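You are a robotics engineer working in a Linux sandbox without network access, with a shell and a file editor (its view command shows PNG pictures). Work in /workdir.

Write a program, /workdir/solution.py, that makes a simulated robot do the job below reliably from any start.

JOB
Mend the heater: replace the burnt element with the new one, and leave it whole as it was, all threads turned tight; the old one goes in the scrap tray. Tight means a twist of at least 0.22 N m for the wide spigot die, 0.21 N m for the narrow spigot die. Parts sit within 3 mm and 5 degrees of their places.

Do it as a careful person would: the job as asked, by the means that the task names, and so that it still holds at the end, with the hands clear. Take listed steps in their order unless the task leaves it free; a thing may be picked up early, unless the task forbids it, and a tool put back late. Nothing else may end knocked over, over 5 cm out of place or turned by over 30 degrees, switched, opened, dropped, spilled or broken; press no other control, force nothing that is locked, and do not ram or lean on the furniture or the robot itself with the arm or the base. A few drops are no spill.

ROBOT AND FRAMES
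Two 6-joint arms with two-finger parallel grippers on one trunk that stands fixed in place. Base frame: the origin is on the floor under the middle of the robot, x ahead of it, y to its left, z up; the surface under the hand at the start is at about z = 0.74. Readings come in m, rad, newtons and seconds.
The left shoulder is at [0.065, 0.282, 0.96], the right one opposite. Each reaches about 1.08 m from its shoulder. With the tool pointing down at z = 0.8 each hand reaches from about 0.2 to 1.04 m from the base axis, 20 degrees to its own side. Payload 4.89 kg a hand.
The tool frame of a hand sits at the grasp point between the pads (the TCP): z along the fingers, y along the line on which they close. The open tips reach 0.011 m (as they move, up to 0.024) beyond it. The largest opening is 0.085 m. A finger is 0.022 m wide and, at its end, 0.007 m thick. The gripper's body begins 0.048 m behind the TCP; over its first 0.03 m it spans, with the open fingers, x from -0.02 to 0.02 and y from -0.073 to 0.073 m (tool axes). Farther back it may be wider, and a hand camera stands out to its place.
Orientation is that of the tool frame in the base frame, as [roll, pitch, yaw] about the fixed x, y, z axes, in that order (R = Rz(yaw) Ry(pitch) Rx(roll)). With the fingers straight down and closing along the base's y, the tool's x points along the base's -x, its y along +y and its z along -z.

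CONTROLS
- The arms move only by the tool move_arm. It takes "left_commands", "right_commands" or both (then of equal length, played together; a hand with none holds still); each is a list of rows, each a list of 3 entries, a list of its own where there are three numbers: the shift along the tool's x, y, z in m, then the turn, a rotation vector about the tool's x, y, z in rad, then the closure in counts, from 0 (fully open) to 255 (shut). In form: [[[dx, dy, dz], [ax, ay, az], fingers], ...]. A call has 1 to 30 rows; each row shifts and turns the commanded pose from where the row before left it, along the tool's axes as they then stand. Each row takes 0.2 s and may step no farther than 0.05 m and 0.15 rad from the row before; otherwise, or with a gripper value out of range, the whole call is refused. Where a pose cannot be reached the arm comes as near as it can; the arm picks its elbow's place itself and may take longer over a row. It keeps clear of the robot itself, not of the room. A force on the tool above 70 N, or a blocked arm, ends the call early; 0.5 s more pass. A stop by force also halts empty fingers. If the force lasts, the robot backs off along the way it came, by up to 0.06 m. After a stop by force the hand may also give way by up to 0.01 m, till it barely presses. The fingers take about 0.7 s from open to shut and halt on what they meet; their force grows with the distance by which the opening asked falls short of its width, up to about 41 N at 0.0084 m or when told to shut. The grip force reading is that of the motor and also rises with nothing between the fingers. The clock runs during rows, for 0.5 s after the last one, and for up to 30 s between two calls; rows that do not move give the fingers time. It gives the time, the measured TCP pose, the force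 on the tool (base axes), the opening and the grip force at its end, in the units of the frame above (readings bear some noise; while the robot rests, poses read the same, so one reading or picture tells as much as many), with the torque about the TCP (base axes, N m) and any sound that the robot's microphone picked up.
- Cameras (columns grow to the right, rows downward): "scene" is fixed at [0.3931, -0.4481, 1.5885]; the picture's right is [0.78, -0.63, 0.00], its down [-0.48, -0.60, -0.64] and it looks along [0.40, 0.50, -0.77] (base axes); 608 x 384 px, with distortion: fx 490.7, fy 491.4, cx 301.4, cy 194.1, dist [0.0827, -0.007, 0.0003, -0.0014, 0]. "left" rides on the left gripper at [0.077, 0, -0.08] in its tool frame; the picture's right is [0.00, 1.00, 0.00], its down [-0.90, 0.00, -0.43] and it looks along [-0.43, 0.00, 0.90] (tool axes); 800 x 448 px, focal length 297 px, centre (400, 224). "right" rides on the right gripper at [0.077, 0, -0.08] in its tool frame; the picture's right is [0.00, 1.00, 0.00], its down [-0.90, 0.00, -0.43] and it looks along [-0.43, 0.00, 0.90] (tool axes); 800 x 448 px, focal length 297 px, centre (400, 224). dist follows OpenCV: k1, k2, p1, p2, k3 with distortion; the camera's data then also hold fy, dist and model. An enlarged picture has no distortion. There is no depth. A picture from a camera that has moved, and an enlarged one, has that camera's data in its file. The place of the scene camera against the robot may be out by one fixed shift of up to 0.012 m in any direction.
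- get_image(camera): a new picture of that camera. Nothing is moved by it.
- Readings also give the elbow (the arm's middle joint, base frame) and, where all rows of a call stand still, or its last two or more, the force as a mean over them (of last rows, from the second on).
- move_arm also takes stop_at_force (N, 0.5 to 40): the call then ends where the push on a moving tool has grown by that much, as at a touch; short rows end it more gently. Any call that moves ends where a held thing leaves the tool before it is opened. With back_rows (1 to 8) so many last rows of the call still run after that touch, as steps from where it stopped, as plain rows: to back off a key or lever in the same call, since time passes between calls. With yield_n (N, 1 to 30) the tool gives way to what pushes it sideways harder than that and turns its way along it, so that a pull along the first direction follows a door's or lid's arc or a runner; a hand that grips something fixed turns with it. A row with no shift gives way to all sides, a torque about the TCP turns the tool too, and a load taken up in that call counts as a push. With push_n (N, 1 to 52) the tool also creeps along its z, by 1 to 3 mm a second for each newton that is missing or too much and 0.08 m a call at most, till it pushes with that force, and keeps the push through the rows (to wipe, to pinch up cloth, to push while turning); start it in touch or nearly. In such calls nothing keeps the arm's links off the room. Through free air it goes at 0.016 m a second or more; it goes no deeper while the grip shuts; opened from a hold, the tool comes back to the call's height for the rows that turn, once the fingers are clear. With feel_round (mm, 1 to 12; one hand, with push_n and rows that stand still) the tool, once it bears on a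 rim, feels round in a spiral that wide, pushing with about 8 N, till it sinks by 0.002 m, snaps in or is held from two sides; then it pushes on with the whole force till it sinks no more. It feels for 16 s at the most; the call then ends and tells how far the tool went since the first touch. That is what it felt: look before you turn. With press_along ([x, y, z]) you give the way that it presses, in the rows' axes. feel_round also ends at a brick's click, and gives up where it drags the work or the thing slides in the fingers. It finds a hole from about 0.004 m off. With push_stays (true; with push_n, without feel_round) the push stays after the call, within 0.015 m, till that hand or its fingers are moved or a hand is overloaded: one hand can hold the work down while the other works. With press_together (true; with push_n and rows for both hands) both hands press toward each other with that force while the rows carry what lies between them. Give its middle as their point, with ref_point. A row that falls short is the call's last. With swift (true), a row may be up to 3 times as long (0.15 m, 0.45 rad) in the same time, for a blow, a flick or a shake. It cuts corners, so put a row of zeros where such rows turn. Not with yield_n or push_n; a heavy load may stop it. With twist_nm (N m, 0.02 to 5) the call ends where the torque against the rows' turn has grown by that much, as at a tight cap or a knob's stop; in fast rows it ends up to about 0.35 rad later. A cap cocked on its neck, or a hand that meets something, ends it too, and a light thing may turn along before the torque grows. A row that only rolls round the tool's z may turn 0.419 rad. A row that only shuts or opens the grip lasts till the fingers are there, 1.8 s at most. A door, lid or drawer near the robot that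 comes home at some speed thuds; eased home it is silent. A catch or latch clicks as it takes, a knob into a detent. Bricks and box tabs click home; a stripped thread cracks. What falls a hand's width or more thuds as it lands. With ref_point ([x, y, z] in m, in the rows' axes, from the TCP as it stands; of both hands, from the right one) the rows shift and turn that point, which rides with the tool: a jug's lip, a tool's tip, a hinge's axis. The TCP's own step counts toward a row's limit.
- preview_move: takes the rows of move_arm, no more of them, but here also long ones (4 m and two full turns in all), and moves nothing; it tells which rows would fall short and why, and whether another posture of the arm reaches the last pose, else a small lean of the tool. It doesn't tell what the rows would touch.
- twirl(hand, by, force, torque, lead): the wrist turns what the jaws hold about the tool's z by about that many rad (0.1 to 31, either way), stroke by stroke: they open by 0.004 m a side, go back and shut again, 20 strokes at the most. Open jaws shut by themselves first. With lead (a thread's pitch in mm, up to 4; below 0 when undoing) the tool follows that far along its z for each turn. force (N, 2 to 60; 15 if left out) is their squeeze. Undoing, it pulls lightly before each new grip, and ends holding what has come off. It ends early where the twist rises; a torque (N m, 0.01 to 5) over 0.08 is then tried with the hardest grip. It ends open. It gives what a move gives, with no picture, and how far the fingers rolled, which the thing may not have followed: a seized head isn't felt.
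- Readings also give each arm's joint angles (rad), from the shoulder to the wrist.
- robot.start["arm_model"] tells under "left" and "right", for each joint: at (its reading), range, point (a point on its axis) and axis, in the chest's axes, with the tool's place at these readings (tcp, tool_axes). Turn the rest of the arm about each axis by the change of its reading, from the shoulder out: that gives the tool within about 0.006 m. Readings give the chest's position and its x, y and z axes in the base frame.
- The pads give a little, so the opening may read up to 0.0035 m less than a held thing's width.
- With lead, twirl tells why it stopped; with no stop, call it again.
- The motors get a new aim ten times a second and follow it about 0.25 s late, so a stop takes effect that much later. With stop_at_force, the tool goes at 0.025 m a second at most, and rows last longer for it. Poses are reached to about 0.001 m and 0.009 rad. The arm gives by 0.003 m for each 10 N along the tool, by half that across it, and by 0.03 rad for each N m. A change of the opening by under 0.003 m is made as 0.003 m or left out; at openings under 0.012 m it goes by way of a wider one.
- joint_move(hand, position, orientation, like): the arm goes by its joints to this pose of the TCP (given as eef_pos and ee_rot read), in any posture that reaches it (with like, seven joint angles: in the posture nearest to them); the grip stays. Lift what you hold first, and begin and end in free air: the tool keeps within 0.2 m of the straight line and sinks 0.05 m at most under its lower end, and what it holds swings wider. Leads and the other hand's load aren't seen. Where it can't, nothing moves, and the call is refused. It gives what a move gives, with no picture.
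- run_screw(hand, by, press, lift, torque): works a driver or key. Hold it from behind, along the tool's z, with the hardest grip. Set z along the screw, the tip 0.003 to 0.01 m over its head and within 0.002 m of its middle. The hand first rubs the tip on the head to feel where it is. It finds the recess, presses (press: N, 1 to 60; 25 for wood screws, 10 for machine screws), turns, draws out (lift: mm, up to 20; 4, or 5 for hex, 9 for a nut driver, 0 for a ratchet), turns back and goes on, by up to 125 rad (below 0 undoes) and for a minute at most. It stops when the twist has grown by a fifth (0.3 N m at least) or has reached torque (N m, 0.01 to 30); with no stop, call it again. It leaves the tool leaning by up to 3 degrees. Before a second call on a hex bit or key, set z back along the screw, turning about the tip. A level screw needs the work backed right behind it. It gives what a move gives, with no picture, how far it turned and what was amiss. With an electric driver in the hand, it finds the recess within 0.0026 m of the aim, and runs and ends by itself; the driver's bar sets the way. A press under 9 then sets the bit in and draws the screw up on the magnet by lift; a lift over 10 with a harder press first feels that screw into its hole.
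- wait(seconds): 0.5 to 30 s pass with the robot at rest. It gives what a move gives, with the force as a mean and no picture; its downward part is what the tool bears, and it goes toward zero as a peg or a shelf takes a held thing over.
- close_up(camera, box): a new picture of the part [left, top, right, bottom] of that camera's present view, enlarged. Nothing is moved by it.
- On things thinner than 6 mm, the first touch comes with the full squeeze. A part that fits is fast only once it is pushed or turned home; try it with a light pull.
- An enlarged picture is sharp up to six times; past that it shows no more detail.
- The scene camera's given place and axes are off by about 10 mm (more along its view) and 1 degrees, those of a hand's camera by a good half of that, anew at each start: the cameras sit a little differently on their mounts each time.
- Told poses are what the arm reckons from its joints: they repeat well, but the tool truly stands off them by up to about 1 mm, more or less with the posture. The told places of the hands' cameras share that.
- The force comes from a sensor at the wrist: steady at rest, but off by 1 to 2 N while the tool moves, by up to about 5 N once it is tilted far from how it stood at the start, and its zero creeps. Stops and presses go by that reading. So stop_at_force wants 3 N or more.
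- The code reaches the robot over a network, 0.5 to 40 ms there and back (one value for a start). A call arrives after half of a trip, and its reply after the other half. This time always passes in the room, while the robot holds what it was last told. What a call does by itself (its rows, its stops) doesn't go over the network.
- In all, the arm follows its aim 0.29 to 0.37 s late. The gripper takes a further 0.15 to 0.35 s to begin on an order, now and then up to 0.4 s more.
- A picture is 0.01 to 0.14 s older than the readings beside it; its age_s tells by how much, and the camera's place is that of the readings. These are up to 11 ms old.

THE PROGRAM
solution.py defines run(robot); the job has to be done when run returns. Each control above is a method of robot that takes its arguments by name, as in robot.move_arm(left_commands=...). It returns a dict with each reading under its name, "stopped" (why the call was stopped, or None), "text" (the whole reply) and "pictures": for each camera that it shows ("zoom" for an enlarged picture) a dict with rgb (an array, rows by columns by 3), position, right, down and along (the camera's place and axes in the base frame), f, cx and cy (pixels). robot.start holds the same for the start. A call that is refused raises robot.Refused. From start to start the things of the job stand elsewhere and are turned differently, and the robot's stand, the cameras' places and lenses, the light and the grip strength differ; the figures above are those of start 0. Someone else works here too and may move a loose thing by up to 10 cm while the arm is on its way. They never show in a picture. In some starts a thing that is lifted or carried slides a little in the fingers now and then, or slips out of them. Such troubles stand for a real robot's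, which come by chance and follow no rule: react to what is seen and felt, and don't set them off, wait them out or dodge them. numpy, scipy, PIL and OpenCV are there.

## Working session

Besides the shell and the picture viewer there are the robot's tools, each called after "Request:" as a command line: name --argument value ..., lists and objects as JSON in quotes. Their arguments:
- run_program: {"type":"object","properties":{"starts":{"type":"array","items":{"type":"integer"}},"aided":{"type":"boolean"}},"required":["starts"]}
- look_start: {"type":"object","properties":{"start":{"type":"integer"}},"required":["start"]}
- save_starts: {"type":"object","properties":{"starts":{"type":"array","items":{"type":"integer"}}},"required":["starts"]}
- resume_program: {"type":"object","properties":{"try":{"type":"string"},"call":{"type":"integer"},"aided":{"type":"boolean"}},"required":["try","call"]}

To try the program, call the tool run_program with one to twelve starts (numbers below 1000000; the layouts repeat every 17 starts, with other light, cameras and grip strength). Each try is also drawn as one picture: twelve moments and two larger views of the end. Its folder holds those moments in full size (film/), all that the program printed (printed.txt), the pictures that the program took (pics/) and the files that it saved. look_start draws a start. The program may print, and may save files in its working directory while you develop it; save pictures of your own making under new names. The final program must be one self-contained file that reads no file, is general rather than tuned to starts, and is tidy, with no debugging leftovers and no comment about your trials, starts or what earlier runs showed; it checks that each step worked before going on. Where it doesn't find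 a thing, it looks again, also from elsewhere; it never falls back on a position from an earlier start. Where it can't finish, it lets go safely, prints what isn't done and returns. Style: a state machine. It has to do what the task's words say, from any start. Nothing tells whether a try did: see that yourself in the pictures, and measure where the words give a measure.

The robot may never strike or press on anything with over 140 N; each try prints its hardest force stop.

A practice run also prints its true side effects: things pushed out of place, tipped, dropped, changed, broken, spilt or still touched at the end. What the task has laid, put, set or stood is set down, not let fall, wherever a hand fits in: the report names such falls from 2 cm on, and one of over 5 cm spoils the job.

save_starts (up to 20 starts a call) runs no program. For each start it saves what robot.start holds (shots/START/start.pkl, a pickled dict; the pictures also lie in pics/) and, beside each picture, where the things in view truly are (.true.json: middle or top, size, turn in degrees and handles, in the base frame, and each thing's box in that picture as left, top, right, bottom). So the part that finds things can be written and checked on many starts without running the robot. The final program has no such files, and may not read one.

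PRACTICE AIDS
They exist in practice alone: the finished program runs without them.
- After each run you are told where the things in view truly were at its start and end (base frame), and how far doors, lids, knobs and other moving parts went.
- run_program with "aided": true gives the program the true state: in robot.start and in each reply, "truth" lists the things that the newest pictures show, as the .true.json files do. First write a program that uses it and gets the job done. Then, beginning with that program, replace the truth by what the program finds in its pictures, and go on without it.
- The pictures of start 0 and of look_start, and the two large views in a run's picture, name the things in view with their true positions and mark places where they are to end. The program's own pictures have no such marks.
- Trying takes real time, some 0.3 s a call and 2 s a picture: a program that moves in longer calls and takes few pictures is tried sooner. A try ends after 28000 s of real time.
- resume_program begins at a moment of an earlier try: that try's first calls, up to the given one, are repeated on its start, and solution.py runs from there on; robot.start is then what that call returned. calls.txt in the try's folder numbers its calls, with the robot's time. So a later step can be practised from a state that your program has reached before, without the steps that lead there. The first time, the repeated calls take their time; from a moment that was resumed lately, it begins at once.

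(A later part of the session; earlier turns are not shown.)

```bash
cd /workdir/dev && cat p5_bench.py
```

```text
# ---------------------------------------------------------------- the things on the bench

TABLE_LEVEL = 0.74
BOARD_THICKNESS = 10 * MM
FIXTURE_HEIGHT = 30 * MM
BOARD = np.array([(-368, -175), (372, 155)]) * MM
STUD_TOP = 34 * MM
TRAY_FLOOR = 4 * MM
TRAY_INSIDE = np.array([103, 43]) * MM
CARRY_HEIGHT = 35 * MM
PARKING_ROOM = 35 * MM
ELBOW_ROOM = 60 * MM

ANY_YAW = (-math.pi, math.pi)
HALF_TURN = (0, math.pi)

# How far a pose may be from its guess: x, y, z in m and the turns about them in rad.
LEVEL = (6e-3, 6e-3, 0.7e-3, 2e-3, 2e-3, 0.1)
ROUGH = (8e-3, 8e-3, 5e-3, 0.015, 0.015, 0.1)
ASKEW = (6e-3, 6e-3, 6e-3, 0.1, 0.1, 0.1)
IN_FIXTURE = (2e-3, 2e-3, 1e-5, 1e-4, 1e-4, 0.02)
ON_SEAT = (1e-3, 1e-3, 3e-3, 0.01, 0.02, 0.02)
IN_GRIP = (0.5e-3, 0.5e-3, 0.3e-3, 4e-3, 4e-3, 0.01)
BETWEEN_PADS = (3e-3, 1e-3, 1e-3, 4e-3, 4e-3, 0.01)
SLID = (4e-3, 1e-3, 4e-3, 0.02, 0.1, 0.03)
MOUNT = (6e-3, 6e-3, 6e-3, 0.012, 0.012, 0.012)

GOOD_FIT = 0.42
SURE_FIT = 0.5
PLAIN_FIT = 0.65

# Where a part can be held, in mm: the place along it, its height there, how far above its underside
# the fingertips stop, its width for each yaw of the tool in degrees, and the drawbacks.
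Hold = collections.namedtuple("Hold", "x height tip_level widths cost")

# The tool's pose in a part's frame, the widths of the part and of the open fingers there, how far
# the tool backs off to be clear of the part, its lean and yaw in degrees, and its drawbacks.
Grasp = collections.namedtuple("Grasp", "tool width opening backing lean yaw cost")
MAKESHIFT_COST = 70


def is_orange(r, g, b):
    return r > 1.08 * g and g > 1.3 * b


def is_red(r, g, b):
    return r > 1.45 * np.maximum(g, b) + 6


def is_dark(r, g, b):
    return max(r, g, b) < 130


def is_brown(r, g, b):
    return r > 1.3 * b and b < 130


def is_pale(r, g, b):
    return min(r, g, b) > 90 and r < 1.5 * b


def is_plain(r, g, b):
    return r < 1.6 * b


def is_any(r, g, b):
    return True


def patch(x, y, z):
    """Nine points of a level face that spans these half lengths, at this height, in mm."""
    return np.array([(i * x, j * y, z) for i in (-1, 0, 1) for j in (-1, 0, 1)]) * MM


class Thing:
    """Something that can be found by its shape and by the colour of a patch on it.

    Its pose is None while it is not known. A thing with HALF_TURN yaws looks the same from both ends.
    """

    def __init__(self, name, shape, face, colour_test, yaws=ANY_YAW):
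        self.name, self.shape, self.face, self.colour_test, self.yaws = name, shape, face, colour_test, yaws
        self.pose = self.last_pose = None

    def looks_right(self, view, T):
        colour = view.colour(apply(T, self.face))
        return colour is not None and self.colour_test(*colour)

    def corners(self, T=None):
        return apply(self.pose if T is None else T, self.shape.corners)

    def rests(self):
        """How it may lie on a level surface."""
        return [ORIGIN]

    def lose(self):
        self.pose, self.last_pose = None, self.pose

    def find(self, T):
        """Takes on a measured pose, keeping the ends as they were if they look the same."""
        last = self.last_pose if self.pose is None else self.pose
        turned_round = self.yaws == HALF_TURN and last is not None and np.trace(last[:3, :2].T @ T[:3, :2]) < 0
        self.pose = T @ flat_pose(0, 0, 0, math.pi) if turned_round else T


class Part(Thing):
    """A part of the heater, with the hand that usually takes it, its seat in mm and its holds."""

    threaded = False

    def __init__(self, name, shape, face, colour_test, yaws, side, seat, holds, stands_proud=0):
        super().__init__(name, shape, face, colour_test, yaws)
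        self.side, self.seat, self.stands_proud = side, pose(np.array(seat) * MM), stands_proud * MM
        self.outline = np.vstack([shape.corners, shape.points[::4]])
        self.size = np.ptp(shape.corners, axis=0)
        self.is_stubby, self.rolls_over = (self.size[:2] < 3 * self.size[2]).tolist()
        self.grasps = [grasp for hold in holds for grasp in (*self.plain_grasps(hold), *self.edgewise_grasps(hold))]
        self.mounted = self.fastened = True
        self.finished = False

    def grasps_at(self, pads, R, width, yaw, cost):
        """The grasps with the middle between the pads at this point, opening wide or sparingly."""
        tool = pose(pads * MM + R[:, 2] * (11 * MM - tip_reach(width)), R)
        backing = tip_reach(width) - apply(inverse(tool), self.shape.corners)[:, 2].min() + 8 * MM
        lean = round(math.degrees(math.atan2(math.hypot(*R[:2, 2]), -R[2, 2])))
        return [Grasp(tool, width, width + (13 - spared) * MM, backing, lean, yaw, cost + lean + 3 * spared)
                for spared in (0, 6)]

    def plain_grasps(self, hold):
        leans = (0, 10, -10, 20, -20, 30, -30, 60, -60) + (90, -90, 120, -120, 150, -150, 180) * self.rolls_over
        level = hold.tip_level + 11
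        for lean, (yaw, width), shallower in itertools.product(leans, hold.widths.items(), (0, 3, 6)):
            R = rot(Z, math.radians(yaw)) @ rot(Y, math.radians(lean)) @ DOWN
            pads = np.array([hold.x, 0, np.interp(abs(lean), (60, 120), (level, hold.height - level))])
            cost = hold.cost + 3 * shallower + 3 * (hold.widths[0] - width)
            yield from self.grasps_at(pads - R[:, 2] * shallower, R, width * MM, yaw, cost)

    def edgewise_grasps(self, hold):
        """Grasps by top and underside, for a part that lies on its edge."""
        rolls = (90, -90) if hold.cost < MAKESHIFT_COST else ()
        for lean, (yaw, width), roll in itertools.product((0, 20, -20), hold.widths.items(), rolls):
            R = rot(Z, math.radians(yaw)) @ rot(X, math.radians(roll)) @ rot(Y, math.radians(lean)) @ DOWN
            pads = np.array([hold.x, 0, hold.height / 2]) - R[:, 2] * max(width / 2 - 10, 0)
            yield from self.grasps_at(pads, R, hold.height * MM, yaw, hold.cost + abs(lean))

    def meets_pads(self, grasp):
        """Whether both pads find something to bear on."""
        pad = np.mgrid[-9:10, -4:0, -30:-2].reshape(3, -1).T * MM + (0, grasp.width / 2, tip_reach(grasp.width))
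        return all(clearance(apply(grasp.tool, pad * (1, side, 1)), self.shape.solids) < 0 for side in (1, -1))

    def lies(self):
        """How it can be put down: upright, turned part of the way there, or as it is."""
        axes, angles = ((Y, X), (90, -90)) if self.is_stubby else ((X,), (50, -50, 118, -118))
        turns = [rot(axis, angle) for axis in axes for angle in np.radians(angles)]
        as_it_is = rot(Z, -heading(self.pose)) @ self.pose[:3, :3]
        return [self.shape.resting(R) for R in (np.eye(3), *turns, as_it_is)]

    def rests(self):
        if self.last_pose is None or not self.rolls_over:
            return [ORIGIN]
        turns = [rot(X, k * math.pi / 2) for k in range(4)] + [rot(Y, math.pi / 2)] * self.is_stubby
        return [self.shape.resting(R) for R in turns]

    def tumbles(self):
        """The tilts and heights in which it may have come to rest after a fall."""
        most_pitch = math.pi / 2 if self.is_stubby else 0.8
        most_roll = math.pi if self.rolls_over else math.pi / 2
        pitches, rolls = (np.linspace(-most, most, 1 + 2 * round(most / min(0.3, 0.02 / size)))
                          for most, size in zip((most_pitch, most_roll), self.size))
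        return [moved(self.shape.resting(rot(Y, pitch) @ rot(X, roll)), Z * height)
                for pitch, roll, height in itertools.product(pitches, rolls, np.linspace(-0.01, 0.06, 8))]


class Die(Part):
    """A round part that screws onto a stud."""

    threaded = True

    def __init__(self, name, radius, colour_test, x):
        widths = dict.fromkeys((0, 45, -45, 90, -90, 135, -135, 180), 2 * radius + 1)
        super().__init__(name, die_shape(radius), patch(radius / 3, radius / 3, 27), colour_test, HALF_TURN, "left",
                         seat=(x, 0, 24), holds=[Hold(0, 30, 12, widths, 0)], stands_proud=5)

    def find(self, T):
        """Takes on a measured pose, turned about the die's axis so that its y is level, and square if it stands."""
        x, y, z = T[:3, 2]
        towards = rot(Z, math.atan2(y, x))
        R = towards @ rot(Y, math.atan2(math.hypot(x, y), z))
        self.pose = pose(T[:3, 3], R @ towards.T if z > 0.98 else R @ towards if z < -0.98 else R)


class Bench:
    """What is known of the things and where they are."""

    def __init__(self, arms):
        self.arms = arms
        self.wide = Die("wide die", 19.55, is_orange, 0)
        self.narrow = Die("narrow die", 14.55, is_dark, STUD_PITCH)
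        self.shield = Part("heat shield", shield_shape(), patch(10, 15, 22), is_plain, HALF_TURN, "right",
                           seat=(-67.8, 0, 7.2), holds=[Hold(0, 22.5, 8.5, {0: 56, 180: 56, 90: 52, -90: 52}, 0)],
                           stands_proud=1.5)
        self.plate = Part("flat plate", plate_shape(), patch(30, 12, 10) + X * 0.01, is_plain, ANY_YAW, "left",
                          seat=(0, 0, 14),
                          holds=[Hold(x, 10, 2, {180: 48.4, 0: 48.4}, abs(x - 20)) for x in (20, -5, 45)])
        by_block = [Hold(0, 22, 10, {180: 40, 0: 40, 90: 16, -90: 16}, 0)]
        by_tubes = [Hold(x, 8, 1.5, {180: 34, 0: 34}, MAKESHIFT_COST + x) for x in (50, 110)]
        self.burnt, self.new = self.elements = [
            Part(name, element_shape(), patch(4, 12, 22), test, ANY_YAW, "right",
                 seat=(-68, 0, 6), holds=by_block + by_tubes)
            for name, test in (("burnt element", is_brown), ("new element", is_pale))]
        self.new.mounted = self.new.fastened = False
        self.parts = [self.burnt, self.new, self.plate, self.shield, self.wide, self.narrow]
        self.tray = Thing("scrap tray", tray_shape(), patch(85, 30, 4), is_red, HALF_TURN)
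        self.leaflet = Thing("leaflet", leaflet_shape(), patch(0, 200, 5), is_plain)
        self.heater = Thing("heater", None, patch(9, 9, 54), is_orange)
        self.grooved = grooved_shape()
        self.fixture = Shape().prism(box(-112, 80, -38, 38), -30, 9)
        self.ground = Shape().prism(box(*BOARD.T.ravel() / MM), -50, -30).prism(box(-900, 900, -900, 900), -900, -40)
        self.shunned = []
        self.update_heater()

    def update_heater(self, T=None):
        """Brings the heater's shape, and the poses of the parts on it, up to date."""
        heater = self.heater
        heater.pose = heater.pose if T is None else T
        heater.shape = Shape().join(self.grooved, ORIGIN)
        heater.colour_test = is_orange if self.wide.mounted else is_any
        for part in self.parts:
            if part.mounted:
                proud = Z * (0 if part.fastened else part.stands_proud)
                heater.shape.join(part.shape, moved(part.seat, proud))
                part.pose = None if heater.pose is None else moved(self.seat_of(part), proud)

    def mark(self, part, mounted, fastened=False):
        part.mounted, part.fastened = mounted, fastened
        self.update_heater()

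    def seat_of(self, part):
        T = self.heater.pose @ part.seat
        return pose(T[:3, 3]) if part.threaded else T

    @property
    def mat_level(self):
        return self.heater.pose[2, 3] - FIXTURE_HEIGHT

    def carry_level(self, part, T):
        """How high the part's underside must be lifted from this pose before it is carried."""
        low = part.corners(T)[:, 2].min()
        over_studs = self.heater.pose[2, 3] + STUD_TOP + 6 * MM
        return max(over_studs if low > self.heater.pose[2, 3] else self.mat_level + CARRY_HEIGHT, low + 0.012)

    def lifted(self, part, T):
        return moved(T, Z * (self.carry_level(part, T) - part.corners(T)[:, 2].min()))

    def solids(self, but=()):
        """The solids of all things whose places are known, apart from those named and those held."""
        held = [arm.held for arm in self.arms]
        solids = [s for thing in self.parts + [self.tray, self.leaflet]
                  if thing.pose is not None and thing not in but and thing not in held
                  for s in thing.shape.solids_at(thing.pose)]
        if self.heater.pose is not None and self.heater not in but:
            solids += self.grooved.solids_at(self.heater.pose) + self.fixture.solids_at(self.heater.pose)
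        return solids

    def floor(self):
        """The solids of the board and the table."""
        return [] if self.heater.pose is None else self.ground.solids_at(self.heater.pose)

    # -- judging

    def is_on_seat(self, part, T, proud=0.0):
        """Whether the pose is that of the part's seat, or above it by no more than proud."""
        miss = offset(self.seat_of(part), T)
        miss[2] -= np.clip(miss[2], 0, proud)
        return np.linalg.norm(miss[:3]) < 2.3 * MM and np.linalg.norm(miss[3:]) < 0.045

    def closes_across_heater(self, tool):
        """A tight die is held steadily only by fingers that close across the heater."""
        return abs(tool[:3, 1] @ self.heater.pose[:3, 0]) < 0.4

    def is_on_board(self, points):
        local = apply(inverse(self.heater.pose), points)[:, :2]
        return ((local > BOARD[0] + 0.02) & (local < BOARD[1] - 0.02)).all()

    def is_in_tray(self, part):
        corners = apply(inverse(self.tray.pose), part.corners())
        return (np.abs(corners[:, :2]) < TRAY_INSIDE).all() and corners[:, 2].max() < TRAY_FLOOR + part.size[2] + 4 * MM

    def lies_well(self, part):
        """Whether a loose part stands upright on the board or table, and touches nothing else."""
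        return (part.pose[2, 2] > 0.99 and part.corners()[:, 2].min() < self.mat_level + 2.5 * MM
                and not self.is_in_tray(part)
                and clearance(apply(part.pose, part.outline), self.solids(but=[part])) > 2 * MM)

    def loose_parts(self):
        return [part for part in self.parts if not part.mounted and part.pose is not None]

    def is_covered(self, part):
        """Whether another loose part lies over this one."""
        body, far_below = part.shape.solids_at(part.pose), moved(part.pose, -10 * Z)[:3, 3]
        return any(hidden(apply(other.pose, other.outline), far_below, body, -0.4 * MM).any()
                   for other in self.loose_parts() if other is not part)

    def neighbours(self, part):
        """The loose parts close to this one, the nearest first."""
        points = apply(part.pose, part.outline)
        gaps = {other: clearance(points, other.shape.solids_at(other.pose))
                for other in self.loose_parts() if not (other is part or other.finished)}
        return sorted((other for other in gaps if gaps[other] < ELBOW_ROOM), key=gaps.get)

    # -- measuring

    def view_for(self, view, thing):
        """The view made ready for measuring one thing: the others may hide parts of it."""
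        view = view.reduced_to(thing.colour_test) if thing is self.tray else copy.copy(view)
        but = [thing, self.heater] + [p for p in self.parts if p.mounted and thing is self.heater]
        view.blinds = view.hand + self.solids(but)
        for arm in self.arms:
            if arm.held not in (None, thing):
                view.blinds += arm.held.shape.solids_at(arm.tool @ arm.grip)
        return view

    def is_in_sight(self, view, thing):
        """Whether the view shows enough of the thing's place to tell if it is there."""
        edges = Edges(self.view_for(view, thing), thing.shape, thing.pose, 1 * MM)
        return edges.count > 0.38 * edges.facing

    def fit(self, views, thing, *tries, reach=4 * MM, pivot=ORIGIN, margin=0.06):
        """The best sound fit from (guess, spread) pairs, or None. A later pair must fit better by the margin."""
        views, best = [self.view_for(view, thing) for view in views], None
        for guess, spread in tries:
            fit = thorough_fit(thing.shape, guess, views, spread, reach, pivot)
            note_fit(views, thing, guess, spread, fit)  #DEV
            if best is None or fit.quality > best.quality + margin:
                best = fit
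            if best.quality > 0.8:
                break
        return best if best.quality > GOOD_FIT and best.share > 0.3 else None

    def fit_gripped(self, view, part, *tries, reach, pivot):
        """Fits a part between the fingers. An element's pitch shows poorly from there, so a change must be plain."""
        return self.fit([view], part, *tries, reach=reach, pivot=pivot, margin=0.2 if part in self.elements else 0.06)

    def fit_loose(self, views, thing, guess):
        """Fits a thing that lies flat on the table, the board or the tray's floor, or in some other way."""
        lie = max(thing.rests(), key=lambda rest: rest[2, :3] @ guess[2, :3])
        foot = guess @ inverse(lie)
        flats = [flat_pose(*foot[:2, 3], self.mat_level + step, heading(foot))
                 for step in (-BOARD_THICKNESS, 0, TRAY_FLOOR)]
        flat = min(flats, key=lambda T: distance(T, foot))
        tries = [(flat @ lie, LEVEL)] if foot[2, 2] > 0.99 and distance(flat, foot) < 3.5 * MM else []
        fit = self.fit(views, thing, *tries, (guess, ASKEW), reach=5 * MM, pivot=inverse(lie))
        return fit if fit and self.is_plausible(views, thing, fit) else None

    def is_plausible(self, views, thing, fit):
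        """Whether a loose thing has its own colour and cuts into nothing. A plain fit outweighs other loose parts."""
        colours = [self.view_for(view, thing).colour(apply(fit.pose, thing.face)) for view in views]
        matches = [thing.colour_test(*colour) for colour in colours if colour is not None]
        but = [thing, self.heater, self.leaflet] + (self.loose_parts() if fit.quality > PLAIN_FIT else [])
        room = clearance(apply(fit.pose, thing.shape.points), self.solids(but) + self.floor())
        return (any(matches) or not matches) and room > -3 * MM

    def spot(self, views, thing, centre, radius, spread=None, lies=(ORIGIN,)):
        """The best fit of a thing anywhere within a radius of the centre, or None."""
        ready, tried, fits = [self.view_for(view, thing) for view in views], [], []
        for T in itertools.islice(search(ready, thing.shape, np.array(centre), radius, thing.yaws, lies), 3000):
            points = apply(T, thing.shape.points[::10])
            if (not any(thing.looks_right(view, T) for view in ready)
                    or any(np.linalg.norm(points - other, axis=1).max() < 0.012 for other in tried)):
                continue
            tried.append(points)
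            fit = self.fit(views, thing, (T, spread), reach=5 * MM) if spread else self.fit_loose(views, thing, T)
            if fit and fit.share > 0.45:
                fits.append(fit)
            if len(tried) > 4 + math.sqrt(len(lies)) or fits and fits[-1].quality > 0.7:
                break
        return max(fits, key=lambda fit: fit.quality, default=None)

    # -- planning

    def obstacles_for(self, arm):
        other = next(a for a in self.arms if a is not arm)
        return self.solids() + self.floor() + other.body().solids_at(other.tool)

    def travel(self, arm, goal):
        """Moves the tool to a pose by a short way that keeps well clear of everything."""
        solids, outline = self.obstacles_for(arm), arm.outline()

        def room(T):
            return clearance(apply(T, outline), solids)

        least = min(4 * MM, room(arm.tool), room(goal)) - 1 * MM
        best, best_cost = None, math.inf
        for length, stops in sorted(routes(arm.tool, goal), key=lambda route: route[0]):
            path = arm.path_through(stops) if length < best_cost else None
            if path is None:
                continue
            poses = [a @ nudge(offset(a, b) * s) for a, b in zip(path, path[1:]) for s in (1 / 3, 2 / 3, 1)]
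            rooms = np.array([room(T) for T in poses] + [1.0])
            cost = length + 2.0 * np.maximum(0.016 - rooms, 0).sum()
            if rooms.min() > least and cost < best_cost:
                best, best_cost = path, cost
        if best is None:
            raise Trouble(f"the {arm.side} hand has no clear way")
        arm.follow(best)

    def vantage(self, arm, T, target):
        """The pose, or one drawn back towards the arm's shoulder or turned, that is clear and within reach."""
        back = unit((arm.pivots[0] - target) * (1, 1, 0))
        solids, outline = self.obstacles_for(arm), arm.outline()
        retreats = ((0, 0), (20, 0), (40, 0), (40, 10), (40, 20), (40, 30), (40, 40))
        for yaw, (shift, lean) in itertools.product((0, 90, -90, 180), retreats):
            R = rot(np.cross(Z, back), math.radians(lean)) @ rot(Z, math.radians(yaw))
            drawn = moved(turned(T, R, target), back * shift * MM)
            if clearance(apply(drawn, outline), solids) > 0.012 and arm.reaches(drawn):
                return drawn
        raise Trouble(f"the {arm.side} hand cannot get a view")

    def can_work(self, arm, part, place, grasp):
        """Whether the hand fits round the part at this place, and can come and go with and without it."""
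        tool = place @ grasp.tool
        if tool[2, 2] > -0.42:
            return False
        before, hand = tool @ pose(-Z * grasp.backing), arm.body(grasp.opening).points
        points = np.vstack([apply(tool, hand), apply(before, hand), apply(tool, arm.body(grasp.width).points)])
        leaflet = self.leaflet.shape.solids_at(self.leaflet.pose)
        return (clearance(points, self.solids(but=[part]) + self.floor()) > 0.5 * MM
                and clearance(points, leaflet) > 0.012
                and clearance(apply(grasp.tool, hand), part.shape.solids) > 0.5 * MM
                and all(arm.reaches(T, self.floor() + leaflet)
                        for T in (tool, before, self.lifted(part, place) @ grasp.tool)))

    def free_spots(self, part, lie):
        """Poses for the part on the bare board, the handiest first. One that stays awkward is turned, for a change."""
        solids = self.solids(but=[part])
        grid = itertools.product(np.arange(-0.30, 0.27, 0.015), np.arange(-0.12, 0.135, 0.015), [-FIXTURE_HEIGHT])
        shoulder = next(arm.pivots[0] for arm in self.arms if arm.side == part.side)
        places = sorted(apply(self.heater.pose, list(grid)),
                        key=lambda p: np.linalg.norm(p - part.pose[:3, 3]) + 0.4 * np.abs(p - shoulder).sum())
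        stays_awkward = lie[2, 2] < 0.9 and abs(lie[2, 2] - part.pose[2, 2]) < 0.3
        for turn in np.radians(np.roll((0, 90, -90, 180, 45, -45, 135, -135), -stays_awkward.astype(int))):
            spots = []
            for place in places:
                T = flat_pose(*place, heading(part.pose) + turn) @ lie
                if any(distance(T, spot) < 0.04 for spot in spots):
                    continue
                points = apply(T, part.outline)
                if (self.is_on_board(points) and clearance(points, solids) > PARKING_ROOM
                        and clearance(points, self.shunned) > ELBOW_ROOM + 0.01):
                    spots.append(T)
            yield from spots

    def tray_spots(self, part):
        """Poses for the part in the middle of the tray, with the same face up as now."""
        lie = part.shape.resting(rot(X, math.pi * (part.pose[2, 2] < -0.5)))
        corners = apply(lie, part.shape.corners)
        lie = moved(lie, (corners.min(0) + corners.max(0)) * (-0.5, -0.5, 0))
        floor = self.tray.pose[:3, 3] + Z * TRAY_FLOOR
        return [flat_pose(*floor, heading(self.tray.pose) + yaw) @ lie for yaw in HALF_TURN]

    def ways_out(self, part):
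        """Level shifts that slide the part into the open without running into anything, the best first."""
        solids, points = self.solids(but=[part]), apply(part.pose, part.outline)
        handle = apply(part.pose, [part.grasps[0].tool[:3, 3] * (1, 1, 0)])
        least = min(clearance(points, solids), 0) - 1 * MM
        along = math.atan2(part.pose[1, 0], part.pose[0, 0])
        shifts = [rot(Z, along + k * math.pi / 12) @ X * length for length in (0.03, 0.06, 0.09) for k in range(24)]

        def merit(shift):
            off_board = not self.is_on_board(points + shift)
            return min(clearance(handle + shift, solids), 0.07) - 0.1 * np.linalg.norm(shift) - 0.02 * off_board

        for shift in sorted(shifts, key=merit, reverse=True):
            if all(clearance(points + shift * s, solids) > least for s in np.linspace(0, 1, 10)):
                yield shift

    def pushing_start(self, arm, part, shift):
        """A tool pose behind the part from which the shut fingers can push it by this shift, or None."""
        hand, way, solids = arm.body(0).points, unit(shift), self.solids(but=[part]) + self.floor()
        points, body = apply(part.pose, part.outline), part.shape.solids_at(part.pose)
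        middle, level = points.mean(0), points[:, 2].min() + 3.5 * MM
        back = unit((arm.pivots[0] - middle) * (1, 1, 0))
        for lean, aside, turn in itertools.product((0, 0.45), (0, 10 * MM, -10 * MM), np.radians((0, 180, 90, -90))):
            R = rot(np.cross(Z, back), lean) @ facing_down(math.atan2(way[1], way[0]) + turn)
            tool = pose(middle + np.cross(Z, way) * aside - R[:, 2] * tip_reach(0), R)
            tool = moved(tool, Z * (level - apply(tool, hand)[:, 2].min()))
            run_up = (moved(tool, -way * gap) for gap in np.arange(0.13, 0, -2 * MM))
            tool = next((T for T in run_up if clearance(apply(T, hand), body) < 5 * MM), tool)
            stops = [moved(tool, shift * s) for s in np.linspace(0, 1.1, 6)] + [moved(tool, Z * 0.04)]
            if (all(clearance(apply(T, hand), solids) > 2 * MM for T in stops)
                    and all(arm.reaches(T, self.floor()) for T in stops)):
                return tool
        return None


def slides_in_fingers():
    """Ways in which a part may have slid and swung between the pads, in the tool frame."""
    for pitch, x, z in itertools.product((0, 0.15, -0.15, 0.3, -0.3), (0, 7, -7), (0, 7)):
        yield moved(turned(ORIGIN, rot(Y, pitch), Z * 0.015), np.array([x, 0, z]) * MM)


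def routes(start, goal):
    """Ways from pose to pose, as their lengths and stops: straight, or up, across and down."""
    top = max(start[2, 3], goal[2, 3])
    ways = [[goal]]
    for rise in (0, 0.012, 0.025, 0.045, 0.075, 0.12):
        up, over = (moved(T, Z * (top + rise - T[2, 3])) for T in (start, goal))
        near_up, near_over = moved(up, -X * 0.1), moved(over, -X * 0.1)
        ways += [[up, over, goal], [up, goal], [over, goal], [up, near_up, near_over, over, goal]]
    for stops in ways:
        places = np.array([T[:3, 3] for T in [start] + stops])
        yield np.linalg.norm(np.diff(places, axis=0), axis=1).sum(), stops
```

```bash
cd /workdir/dev && sed -n 1,430p p6_job.py
```

```text
# ---------------------------------------------------------------- the job

THREAD_PITCH = 1.25 * MM
THREAD_TURNS = 4
RUNNING_TWIST = 0.25
TIGHT_TWIST = 0.33
PAD_GIVE = 0.6 * MM
HOLD_DOWN_FORCE = 38
CLIP_FORCE = 52
CLEAR_HEIGHT = TABLE_LEVEL + 0.13
HEATER_LEVEL = TABLE_LEVEL + BOARD_THICKNESS + FIXTURE_HEIGHT
MOST_TROUBLES = 25
MOST_REPEATS = 8
MOST_MOVES = 60

# How much too high or low a thing may seem to a camera whose mount is not yet known.
FALSE_LEVELS = [pose(Z * z * MM) for z in range(-20, 21, 5)]

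State = enum.Enum("State", """SURVEY CALIBRATE FIND_LEAFLET TAKE_STOCK CHOOSE PLAN MAKE_ROOM PUSH SIGHT AIM TAKE
    UNSCREW UNCLIP LIFT SET_DOWN SEAT SCREW TIGHTEN CLIP VERIFY CHECK RECOVER FIND_FALLEN GIVE_UP END""")
Goal = enum.Enum("Goal", "MAT TRAY HEATER")


class Job:
    """The state machine. Each state is a method that returns the next state or raises Trouble.

    One part at a time is taken to a goal: the mat, the scrap tray or its seat on the heater.
    """

    def __init__(self, robot):
        self.left, self.right = self.arms = [Arm(robot, "left"), Arm(robot, "right")]
        self.bench = Bench(self.arms)
        self.arm = self.right
        self.part = self.goal = self.grasp = self.place = None
        self.sighted = False
        self.moves = 0
        self.troubles = collections.Counter()
        self.failures = collections.Counter()
        self.zero = self.zero_twist = 0.0

    def run(self, state=State.SURVEY):
        while state is not State.END:
            note_state(self, state)  #DEV
            try:
                state = getattr(self, state.name.lower())()
            except (Trouble, self.arm.robot.Refused) as trouble:
                print(f"{state.name}: {trouble}")
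                state = self.after(trouble)

    def after(self, trouble):
        self.troubles[str(trouble)] += 1
        if self.grasp:
            self.failures[self.manner(self.arm, self.grasp)] += 1
        hopeless = sum(self.troubles.values()) >= MOST_TROUBLES or self.troubles[str(trouble)] >= MOST_REPEATS
        return State.GIVE_UP if hopeless else State.RECOVER

    # -- looking

    def other(self, arm):
        return self.left if arm is self.right else self.right

    def arms_for(self, point):
        """Both arms, the handier one for this point first."""
        return sorted(self.arms, key=lambda arm: np.linalg.norm(arm.pivots[0] - point) - 0.1 * (arm is self.arm))

    def send_to_rest(self, arm):
        if distance(arm.tool, arm.rest) > 0.03:
            self.bench.travel(arm, arm.rest)

    def go(self, arm, goal):
        self.send_to_rest(self.other(arm))
        self.bench.travel(arm, goal)

    def look_from(self, arm, tool, target, points=None):
        """Takes a picture from this tool pose or, if that cannot be had, from one drawn back."""
        self.send_to_rest(self.other(arm))
        self.bench.travel(arm, self.bench.vantage(arm, tool, target))
        return arm.picture(points)

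    def look_closely(self, arm, thing, T, tool):
        """Two enlarged views, side by side, from above a thing at pose T, with the yaw of the tool pose."""
        corners = thing.corners(T)
        low, high = corners.min(0), corners.max(0)
        top = np.array([*(low + high)[:2] / 2, high[2]])
        above = pose(top + Z * (0.045 + 0.3 * np.linalg.norm(high - low)), facing_down(lean_and_yaw(tool)[1]))
        aside = above[:3, 1] * math.copysign(0.04, above[:3, 1] @ (arm.pivots[0] - top))
        return [self.look_from(arm, moved(above, shift), top, corners) for shift in (aside, 0)]

    def measure(self, arm, thing, tool):
        """Measures a loose thing where it should be. If it is seen not to be there, it counts as lost."""
        views = self.look_closely(arm, thing, thing.pose, tool)
        fit = self.bench.fit_loose(views, thing, thing.pose)
        if fit:
            thing.find(fit.pose)
        elif any(self.bench.is_in_sight(view, thing) for view in views):
            thing.lose()
        return thing.pose is not None

    def measure_heater(self, arm, tool):
        bench, heater = self.bench, self.bench.heater
        view = self.look_from(arm, tool, np.array([*tool[:2, 3], heater.pose[2, 3]]), heater.corners())
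        guess = flat_pose(*heater.pose[:2, 3], arm.heater_level, heading(heater.pose))
        fit = (bench.fit([view], heater, (guess, IN_FIXTURE), reach=3 * MM)
               or bench.spot([view], heater, guess[:3, 3], 0.03, IN_FIXTURE))
        if fit is None:
            raise Trouble("the heater does not look as it should")
        bench.update_heater(fit.pose)

    def sightings(self, thing):
        """Looks for a loose thing, first where it was lost, then all over the bench; yields what may be it."""
        bench = self.bench
        spots = list(apply(bench.heater.pose, [(-0.25, -0.03, 0), (-0.25, -0.17, 0), (0, 0.1, 0), (0.25, -0.03, 0),
                                               (-0.25, 0.14, 0), (0.25, 0.14, 0), (0, -0.12, 0)]))
        was_lost = thing.last_pose is not None
        if was_lost:
            spots.insert(0, thing.corners(thing.last_pose).mean(0))
        for x, y, _ in spots:
            spot, views = np.array([x, y, bench.mat_level]), []
            arm = self.arms_for(spot)[0]
            arm.set_gap(GAPS[-1])
            for yaw in np.radians((0, 80, -80)):
                try:
                    views.append(self.look_from(arm, pose(spot + Z * 0.18, facing_down(yaw)), spot))
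                except Trouble:
                    continue
                yield arm, bench.spot(views[-1:], thing, spot, 0.22, lies=thing.rests())
            if was_lost and views and thing in bench.parts:
                yield arm, bench.spot(views, thing, spot, 0.1, lies=thing.tumbles())

    def hunt(self, thing):
        """Finds a loose thing: each sighting gets a close look, till one leaves no doubt."""
        best = None
        for arm, fit in self.sightings(thing):
            try:
                fit = fit and self.bench.fit_loose(self.look_closely(arm, thing, fit.pose, arm.tool), thing, fit.pose)
            except Trouble:
                continue
            if fit and (best is None or fit.quality > best.quality):
                best = fit
            if best and best.quality > SURE_FIT:
                break
        if best is None:
            raise Trouble(f"the {thing.name} is not to be found")
        thing.find(best.pose)

    # -- getting to know the bench

    def survey(self):
        """Finds the heater. The board lies round it, and the leaflet stands behind the board."""
        bench, heater = self.bench, self.bench.heater
        heater.yaws = ANY_YAW
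        for view in self.overviews():
            fit = bench.spot([view], heater, (0.75, 0, HEATER_LEVEL), 0.4, ROUGH, FALSE_LEVELS[1::3])
            if fit is None:
                continue
            centre = fit.pose[:3, 3]
            over = pose((centre[0] - 0.08, centre[1], 1.06), DOWN)
            view = self.look_from(self.right, over, centre, apply(fit.pose, heater.shape.corners * 1.3))
            fit = bench.spot([view], heater, (*centre[:2], HEATER_LEVEL), 0.05, ROUGH, FALSE_LEVELS)
            if fit and fit.quality > SURE_FIT:
                yaw = heading(fit.pose)
                heater.yaws = (yaw - 0.06, yaw + 0.06)
                bench.update_heater(flat_pose(*fit.pose[:2, 3], HEATER_LEVEL, yaw))
                behind = flat_pose(0, BOARD[0, 1] - 0.015, TABLE_LEVEL - HEATER_LEVEL, -math.pi / 2)
                bench.leaflet.pose = heater.pose @ behind
                return State.CALIBRATE
        raise Trouble("the heater is not to be found")

    def overviews(self):
        for arm in self.arms[::-1]:
            yield arm.picture()
        for arm, x, y in ((self.right, 0.65, -0.1), (self.left, 0.72, 0.15), (self.right, 0.5, 0)):
            self.go(arm, pose((x, y, 1.08), rot(Y, -0.2) @ DOWN))
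            yield arm.picture()

    def calibrate(self):
        """Finds how each hand's camera really sits, from views of the heater and a touch on it."""
        for arm in self.arms:
            if arm.heater_level is None:
                self.calibrate_arm(arm)
        return State.FIND_LEAFLET

    def calibrate_arm(self, arm):
        bench, heater = self.bench, self.bench.heater
        arm.set_gap(GAPS[-1])
        views, sightings = [], []
        for along, yaw, height in ((0, 90, 95), (-0.045, 0, 140), (0.045, 0, 95), (0, 0, 52), (0, -90, 75)):
            target = apply(heater.pose, (along, 0, 0.03))
            tool = pose(target + Z * (height + sum(self.troubles.values()) % 4 * 7) * MM, facing_down(math.radians(yaw)))
            view = self.look_from(arm, tool, target, heater.corners())
            fit = bench.spot([view], heater, heater.pose[:3, 3], 0.04, ROUGH, FALSE_LEVELS)
            if fit and fit.quality > SURE_FIT:
                views.append(bench.view_for(view, heater))
                sightings.append(view.project(heater.corners(fit.pose)))
        if len(views) < 3:
            raise Trouble(f"the {arm.side} camera does not make out the heater")
        bench.update_heater(reconcile(heater, heater.pose, views, sightings).pose)
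        level = self.feel_heater_level(arm)
        fit = reconcile(heater, moved(heater.pose, Z * (level - heater.pose[2, 3])), views, sightings)
        note_calibration(arm, views, heater, fit)  #DEV
        arm.mount_error, arm.heater_level = fit.mount_error, level
        bench.update_heater(fit.pose)

    def feel_heater_level(self, arm):
        expected = fingertips_on(self.bench.shield if arm is self.right else self.bench.narrow)
        arm.bear_down(7, self.touch(arm, expected))
        level = self.bench.heater.pose[2, 3] + arm.position[2] - expected[2, 3] + PAD_GIVE
        arm.shift(Z * 0.02)
        arm.set_gap(GAPS[-1])
        return level

    def touch(self, arm, tool):
        """Comes down with shut fingers till they bear near this pose. Returns the force's zero."""
        over = moved(tool, Z * 0.014)
        if arm.position[2] < over[2, 3]:
            arm.shift(Z * (over[2, 3] - arm.position[2]))
        arm.set_gap(0)
        self.bench.travel(arm, over)
        arm.settle(over)
        zero, arm.has_heard_snap = arm.force[2], False
        if not arm.lower(tool[2, 3] - 0.012, 0.024):
            raise Trouble(f"the {arm.side} hand has felt nothing")
        return zero

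    def find_leaflet(self):
        """Measures where the leaflet stands, since the hands must keep off it."""
        bench, arm, leaflet = self.bench, self.right, self.bench.leaflet
        foot, back = leaflet.pose[:3, 3], heading(leaflet.pose)
        leaflet.yaws = (back - 0.14, back + 0.14)
        for aside in (-0.04, 0.04, -0.12):
            self.go(arm, pose((foot[0] - 0.24, foot[1] + aside, 1.05), rot(Y, -0.55) @ DOWN))
            fit = bench.spot([arm.picture()], leaflet, foot, 0.1, ROUGH)
            if fit:
                leaflet.find(flat_pose(*fit.pose[:2, 3], foot[2], heading(fit.pose)))
                break
        return State.TAKE_STOCK

    def take_stock(self):
        for thing in [self.bench.tray] + self.bench.parts:
            if thing.pose is None:
                self.hunt(thing)
        return State.CHOOSE

    # -- choosing a move

    def choose(self):
        """Parts come off from the top down and go on from the bottom up; strays are cleared away first."""
        bench = self.bench
        to_do = [part for part in bench.parts if not part.finished]
        self.moves += 1
        if self.moves > MOST_MOVES:
            return State.GIVE_UP
        if not to_do:
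            return State.CHECK
        self.sighted = False
        for part in to_do:
            if not part.mounted and bench.is_on_seat(part, part.pose, part.stands_proud):
                bench.mark(part, mounted=True)
                if part is to_do[0] and part is not bench.burnt:
                    self.part, self.goal = part, Goal.HEATER
                    return State.PLAN if part.threaded else State.CLIP if part is bench.shield else State.VERIFY
        strays = [part for part in to_do if not part.mounted and not bench.lies_well(part)]
        strays.sort(key=lambda part: (not bench.is_covered(part), part is self.part))
        in_the_way = [part for part in to_do if part.mounted] + strays
        self.part = in_the_way[-1] if in_the_way else to_do[0]
        self.goal = Goal.TRAY if self.part is bench.burnt else Goal.MAT if in_the_way else Goal.HEATER
        return State.PLAN

    def destinations(self):
        """Goals with their places: the part's own goal, and failing that the mat."""
        bench, part = self.bench, self.part
        if self.goal is not Goal.MAT:
            yield self.goal, bench.tray_spots(part) if self.goal is Goal.TRAY else [bench.seat_of(part)]
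        for lie in part.lies():
            yield Goal.MAT, list(bench.free_spots(part, lie))

    def manner(self, arm, grasp):
        return self.part, arm, grasp.lean, grasp.yaw

    def suits(self, arm, grasp, goal):
        """Whether the part can be taken in this way, for what is then to be done with it."""
        bench, part = self.bench, self.part
        if (part.mounted or goal is Goal.HEATER) and (grasp.cost > MAKESHIFT_COST or part.threaded and grasp.lean):
            return False
        if part.threaded and part.fastened and not bench.closes_across_heater(part.pose @ grasp.tool):
            return False
        if part is bench.shield and part.mounted:
            helping = apply(hold_down_pose(bench.heater), arm.body(0).points)
            if clearance(helping, arm.body(grasp.opening).solids_at(part.pose @ grasp.tool)) < 0.012:
                return False
        return bench.can_work(arm, part, part.pose, grasp) and part.meets_pads(grasp)

    def find_way(self):
        """Looks for a hand, a grasp and a place that all go together; what has failed twice comes later."""
        bench, part = self.bench, self.part

        def cost(option):
            arm, grasp = option
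            return grasp.cost + 25 * (arm.side != part.side) + 50 * (self.failures[self.manner(arm, grasp)] // 2)

        options, suits = sorted(itertools.product(self.arms, part.grasps), key=cost), {}
        for goal, places in self.destinations():
            for n, (arm, grasp) in enumerate(options):
                if (n, goal) not in suits:
                    suits[n, goal] = self.suits(arm, grasp, goal)
                place = self.first_workable(arm, grasp, places) if suits[n, goal] else None
                if place is not None:
                    self.sighted &= arm is self.arm
                    self.arm, self.grasp, self.goal, self.place = arm, grasp, goal, place
                    return True
        return False

    def first_workable(self, arm, grasp, places):
        return next((place for place in places if self.bench.can_work(arm, self.part, place, grasp)), None)

    def plan(self):
        if not self.find_way():
            return State.MAKE_ROOM
        return State.AIM if self.sighted or self.goal is Goal.MAT else State.SIGHT

    def make_room(self):
        """No hand can get at the part. Its loose neighbours are carried off; failing that it is pushed."""
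        bench, part = self.bench, self.part
        if part is bench.burnt and bench.is_in_tray(part):
            part.finished = True
            return State.CHOOSE
        bench.shunned = part.shape.solids_at(part.pose)
        for neighbour in bench.neighbours(part):
            self.part, self.goal = neighbour, Goal.MAT
            if not bench.is_covered(neighbour) and self.find_way():
                return State.AIM
        self.part, bench.shunned = part, []
        if part.mounted:
            raise Trouble(f"no hand can take the {part.name}")
        return State.PUSH

    def push(self):
        """Slides the part into the open with the shut fingertips."""
        bench, part = self.bench, self.part
        for shift, arm in itertools.product(bench.ways_out(part), self.arms_for(part.pose[:3, 3])):
            start = bench.pushing_start(arm, part, shift)
            if start is not None:
                break
        else:
            part.lose()
            raise Trouble(f"no hand can get at the {part.name}")
        self.arm = arm
        arm.set_gap(0)
        self.go(arm, moved(start, Z * 0.04))
        if not arm.lower(start[2, 3], 0.01):
            arm.shift(shift * 1.1, step=4 * MM, stop_at_force=8)
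            part.pose = moved(part.pose, arm.position - start[:3, 3])
            arm.shift(-unit(shift) * 4 * MM)
        part.lose()
        self.clear_hands()
        return State.FIND_FALLEN

    def sight(self):
        """Looks at the place while the hand is still empty."""
        bench, arm = self.bench, self.arm
        arm.set_gap(GAPS[-1])
        tool = moved(bench.lifted(self.part, self.place) @ self.grasp.tool, Z * 0.02)
        if self.goal is Goal.HEATER:
            self.measure_heater(arm, tool)
        elif not self.measure(arm, bench.tray, pose(rotation=DOWN)):
            return State.TAKE_STOCK
        self.sighted = True
        return State.PLAN

    # -- taking a part

    def aim(self):
        """A last look at the part before the fingers go round it."""
        arm, part = self.arm, self.part
        arm.set_gap(self.grasp.opening)
        tool = part.pose @ self.grasp.tool
        if part.mounted:
            self.measure_heater(arm, moved(tool, Z * 0.05))
        elif not self.measure(arm, part, tool):
            raise Trouble(f"the {part.name} is not where it was")
        if not self.suits(arm, self.grasp, self.goal):
            raise Trouble(f"the {part.name} cannot be taken as planned")
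        return State.TAKE

    def take(self):
        bench, arm, part, grasp = self.bench, self.arm, self.part, self.grasp
        tool = part.pose @ grasp.tool
        before = tool @ pose(-Z * grasp.backing)
        bench.travel(arm, before)
        arm.settle(before)
        if not part.mounted and self.see_in_place(4 * MM) is None:
            part.lose()
            raise Trouble(f"the {part.name} is not before the fingers")
        if arm.approach(tool[:3, 3], 0.004) and distance(arm.tool, tool) > 3 * MM:
            raise Trouble(f"the fingers have met something on their way to the {part.name}")
        arm.settle(tool)
        self.grip_at(0)
        if abs(arm.gap - grasp.width) > 4 * MM:
            raise Trouble(f"the fingers have not got the {part.name}")
        gripped = part.pose if part.mounted else self.see_in_place(6 * MM)
        if gripped is None:
            raise Trouble(f"the {part.name} does not sit right in the fingers")
        part.pose, arm.grip = gripped, inverse(arm.tool) @ gripped
        if part.mounted and part.threaded:
            return State.SCREW if self.goal is Goal.HEATER else State.UNSCREW
        return State.UNCLIP if part.mounted and part is bench.shield else State.LIFT

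    def see_in_place(self, leeway):
        """The pose of the part that is being taken, or None if it is seen to be no longer about where it was."""
        part, pivot = self.part, self.grasp.tool
        view = self.arm.picture(part.corners())
        if not self.bench.is_in_sight(view, part):
            return part.pose
        tries = (part.pose, BETWEEN_PADS), (part.pose, ASKEW)
        fit = self.bench.fit_gripped(view, part, *tries, reach=5 * MM, pivot=pivot)
        return fit.pose if fit and distance(fit.pose @ pivot, part.pose @ pivot) < leeway else None

    def grip_at(self, gap):
        """Notes what the wrist's sensor reads with free fingers, then closes them."""
        self.zero, self.zero_twist = self.arm.force[2], self.arm.torque[2]
        self.arm.set_gap(gap)

    @property
    def twist(self):
        return self.arm.torque[2] - self.zero_twist

    def regrip(self, roll, axis, gap):
        """Opens, rolls the wrist, centres the hand on a die's axis and grips again."""
```

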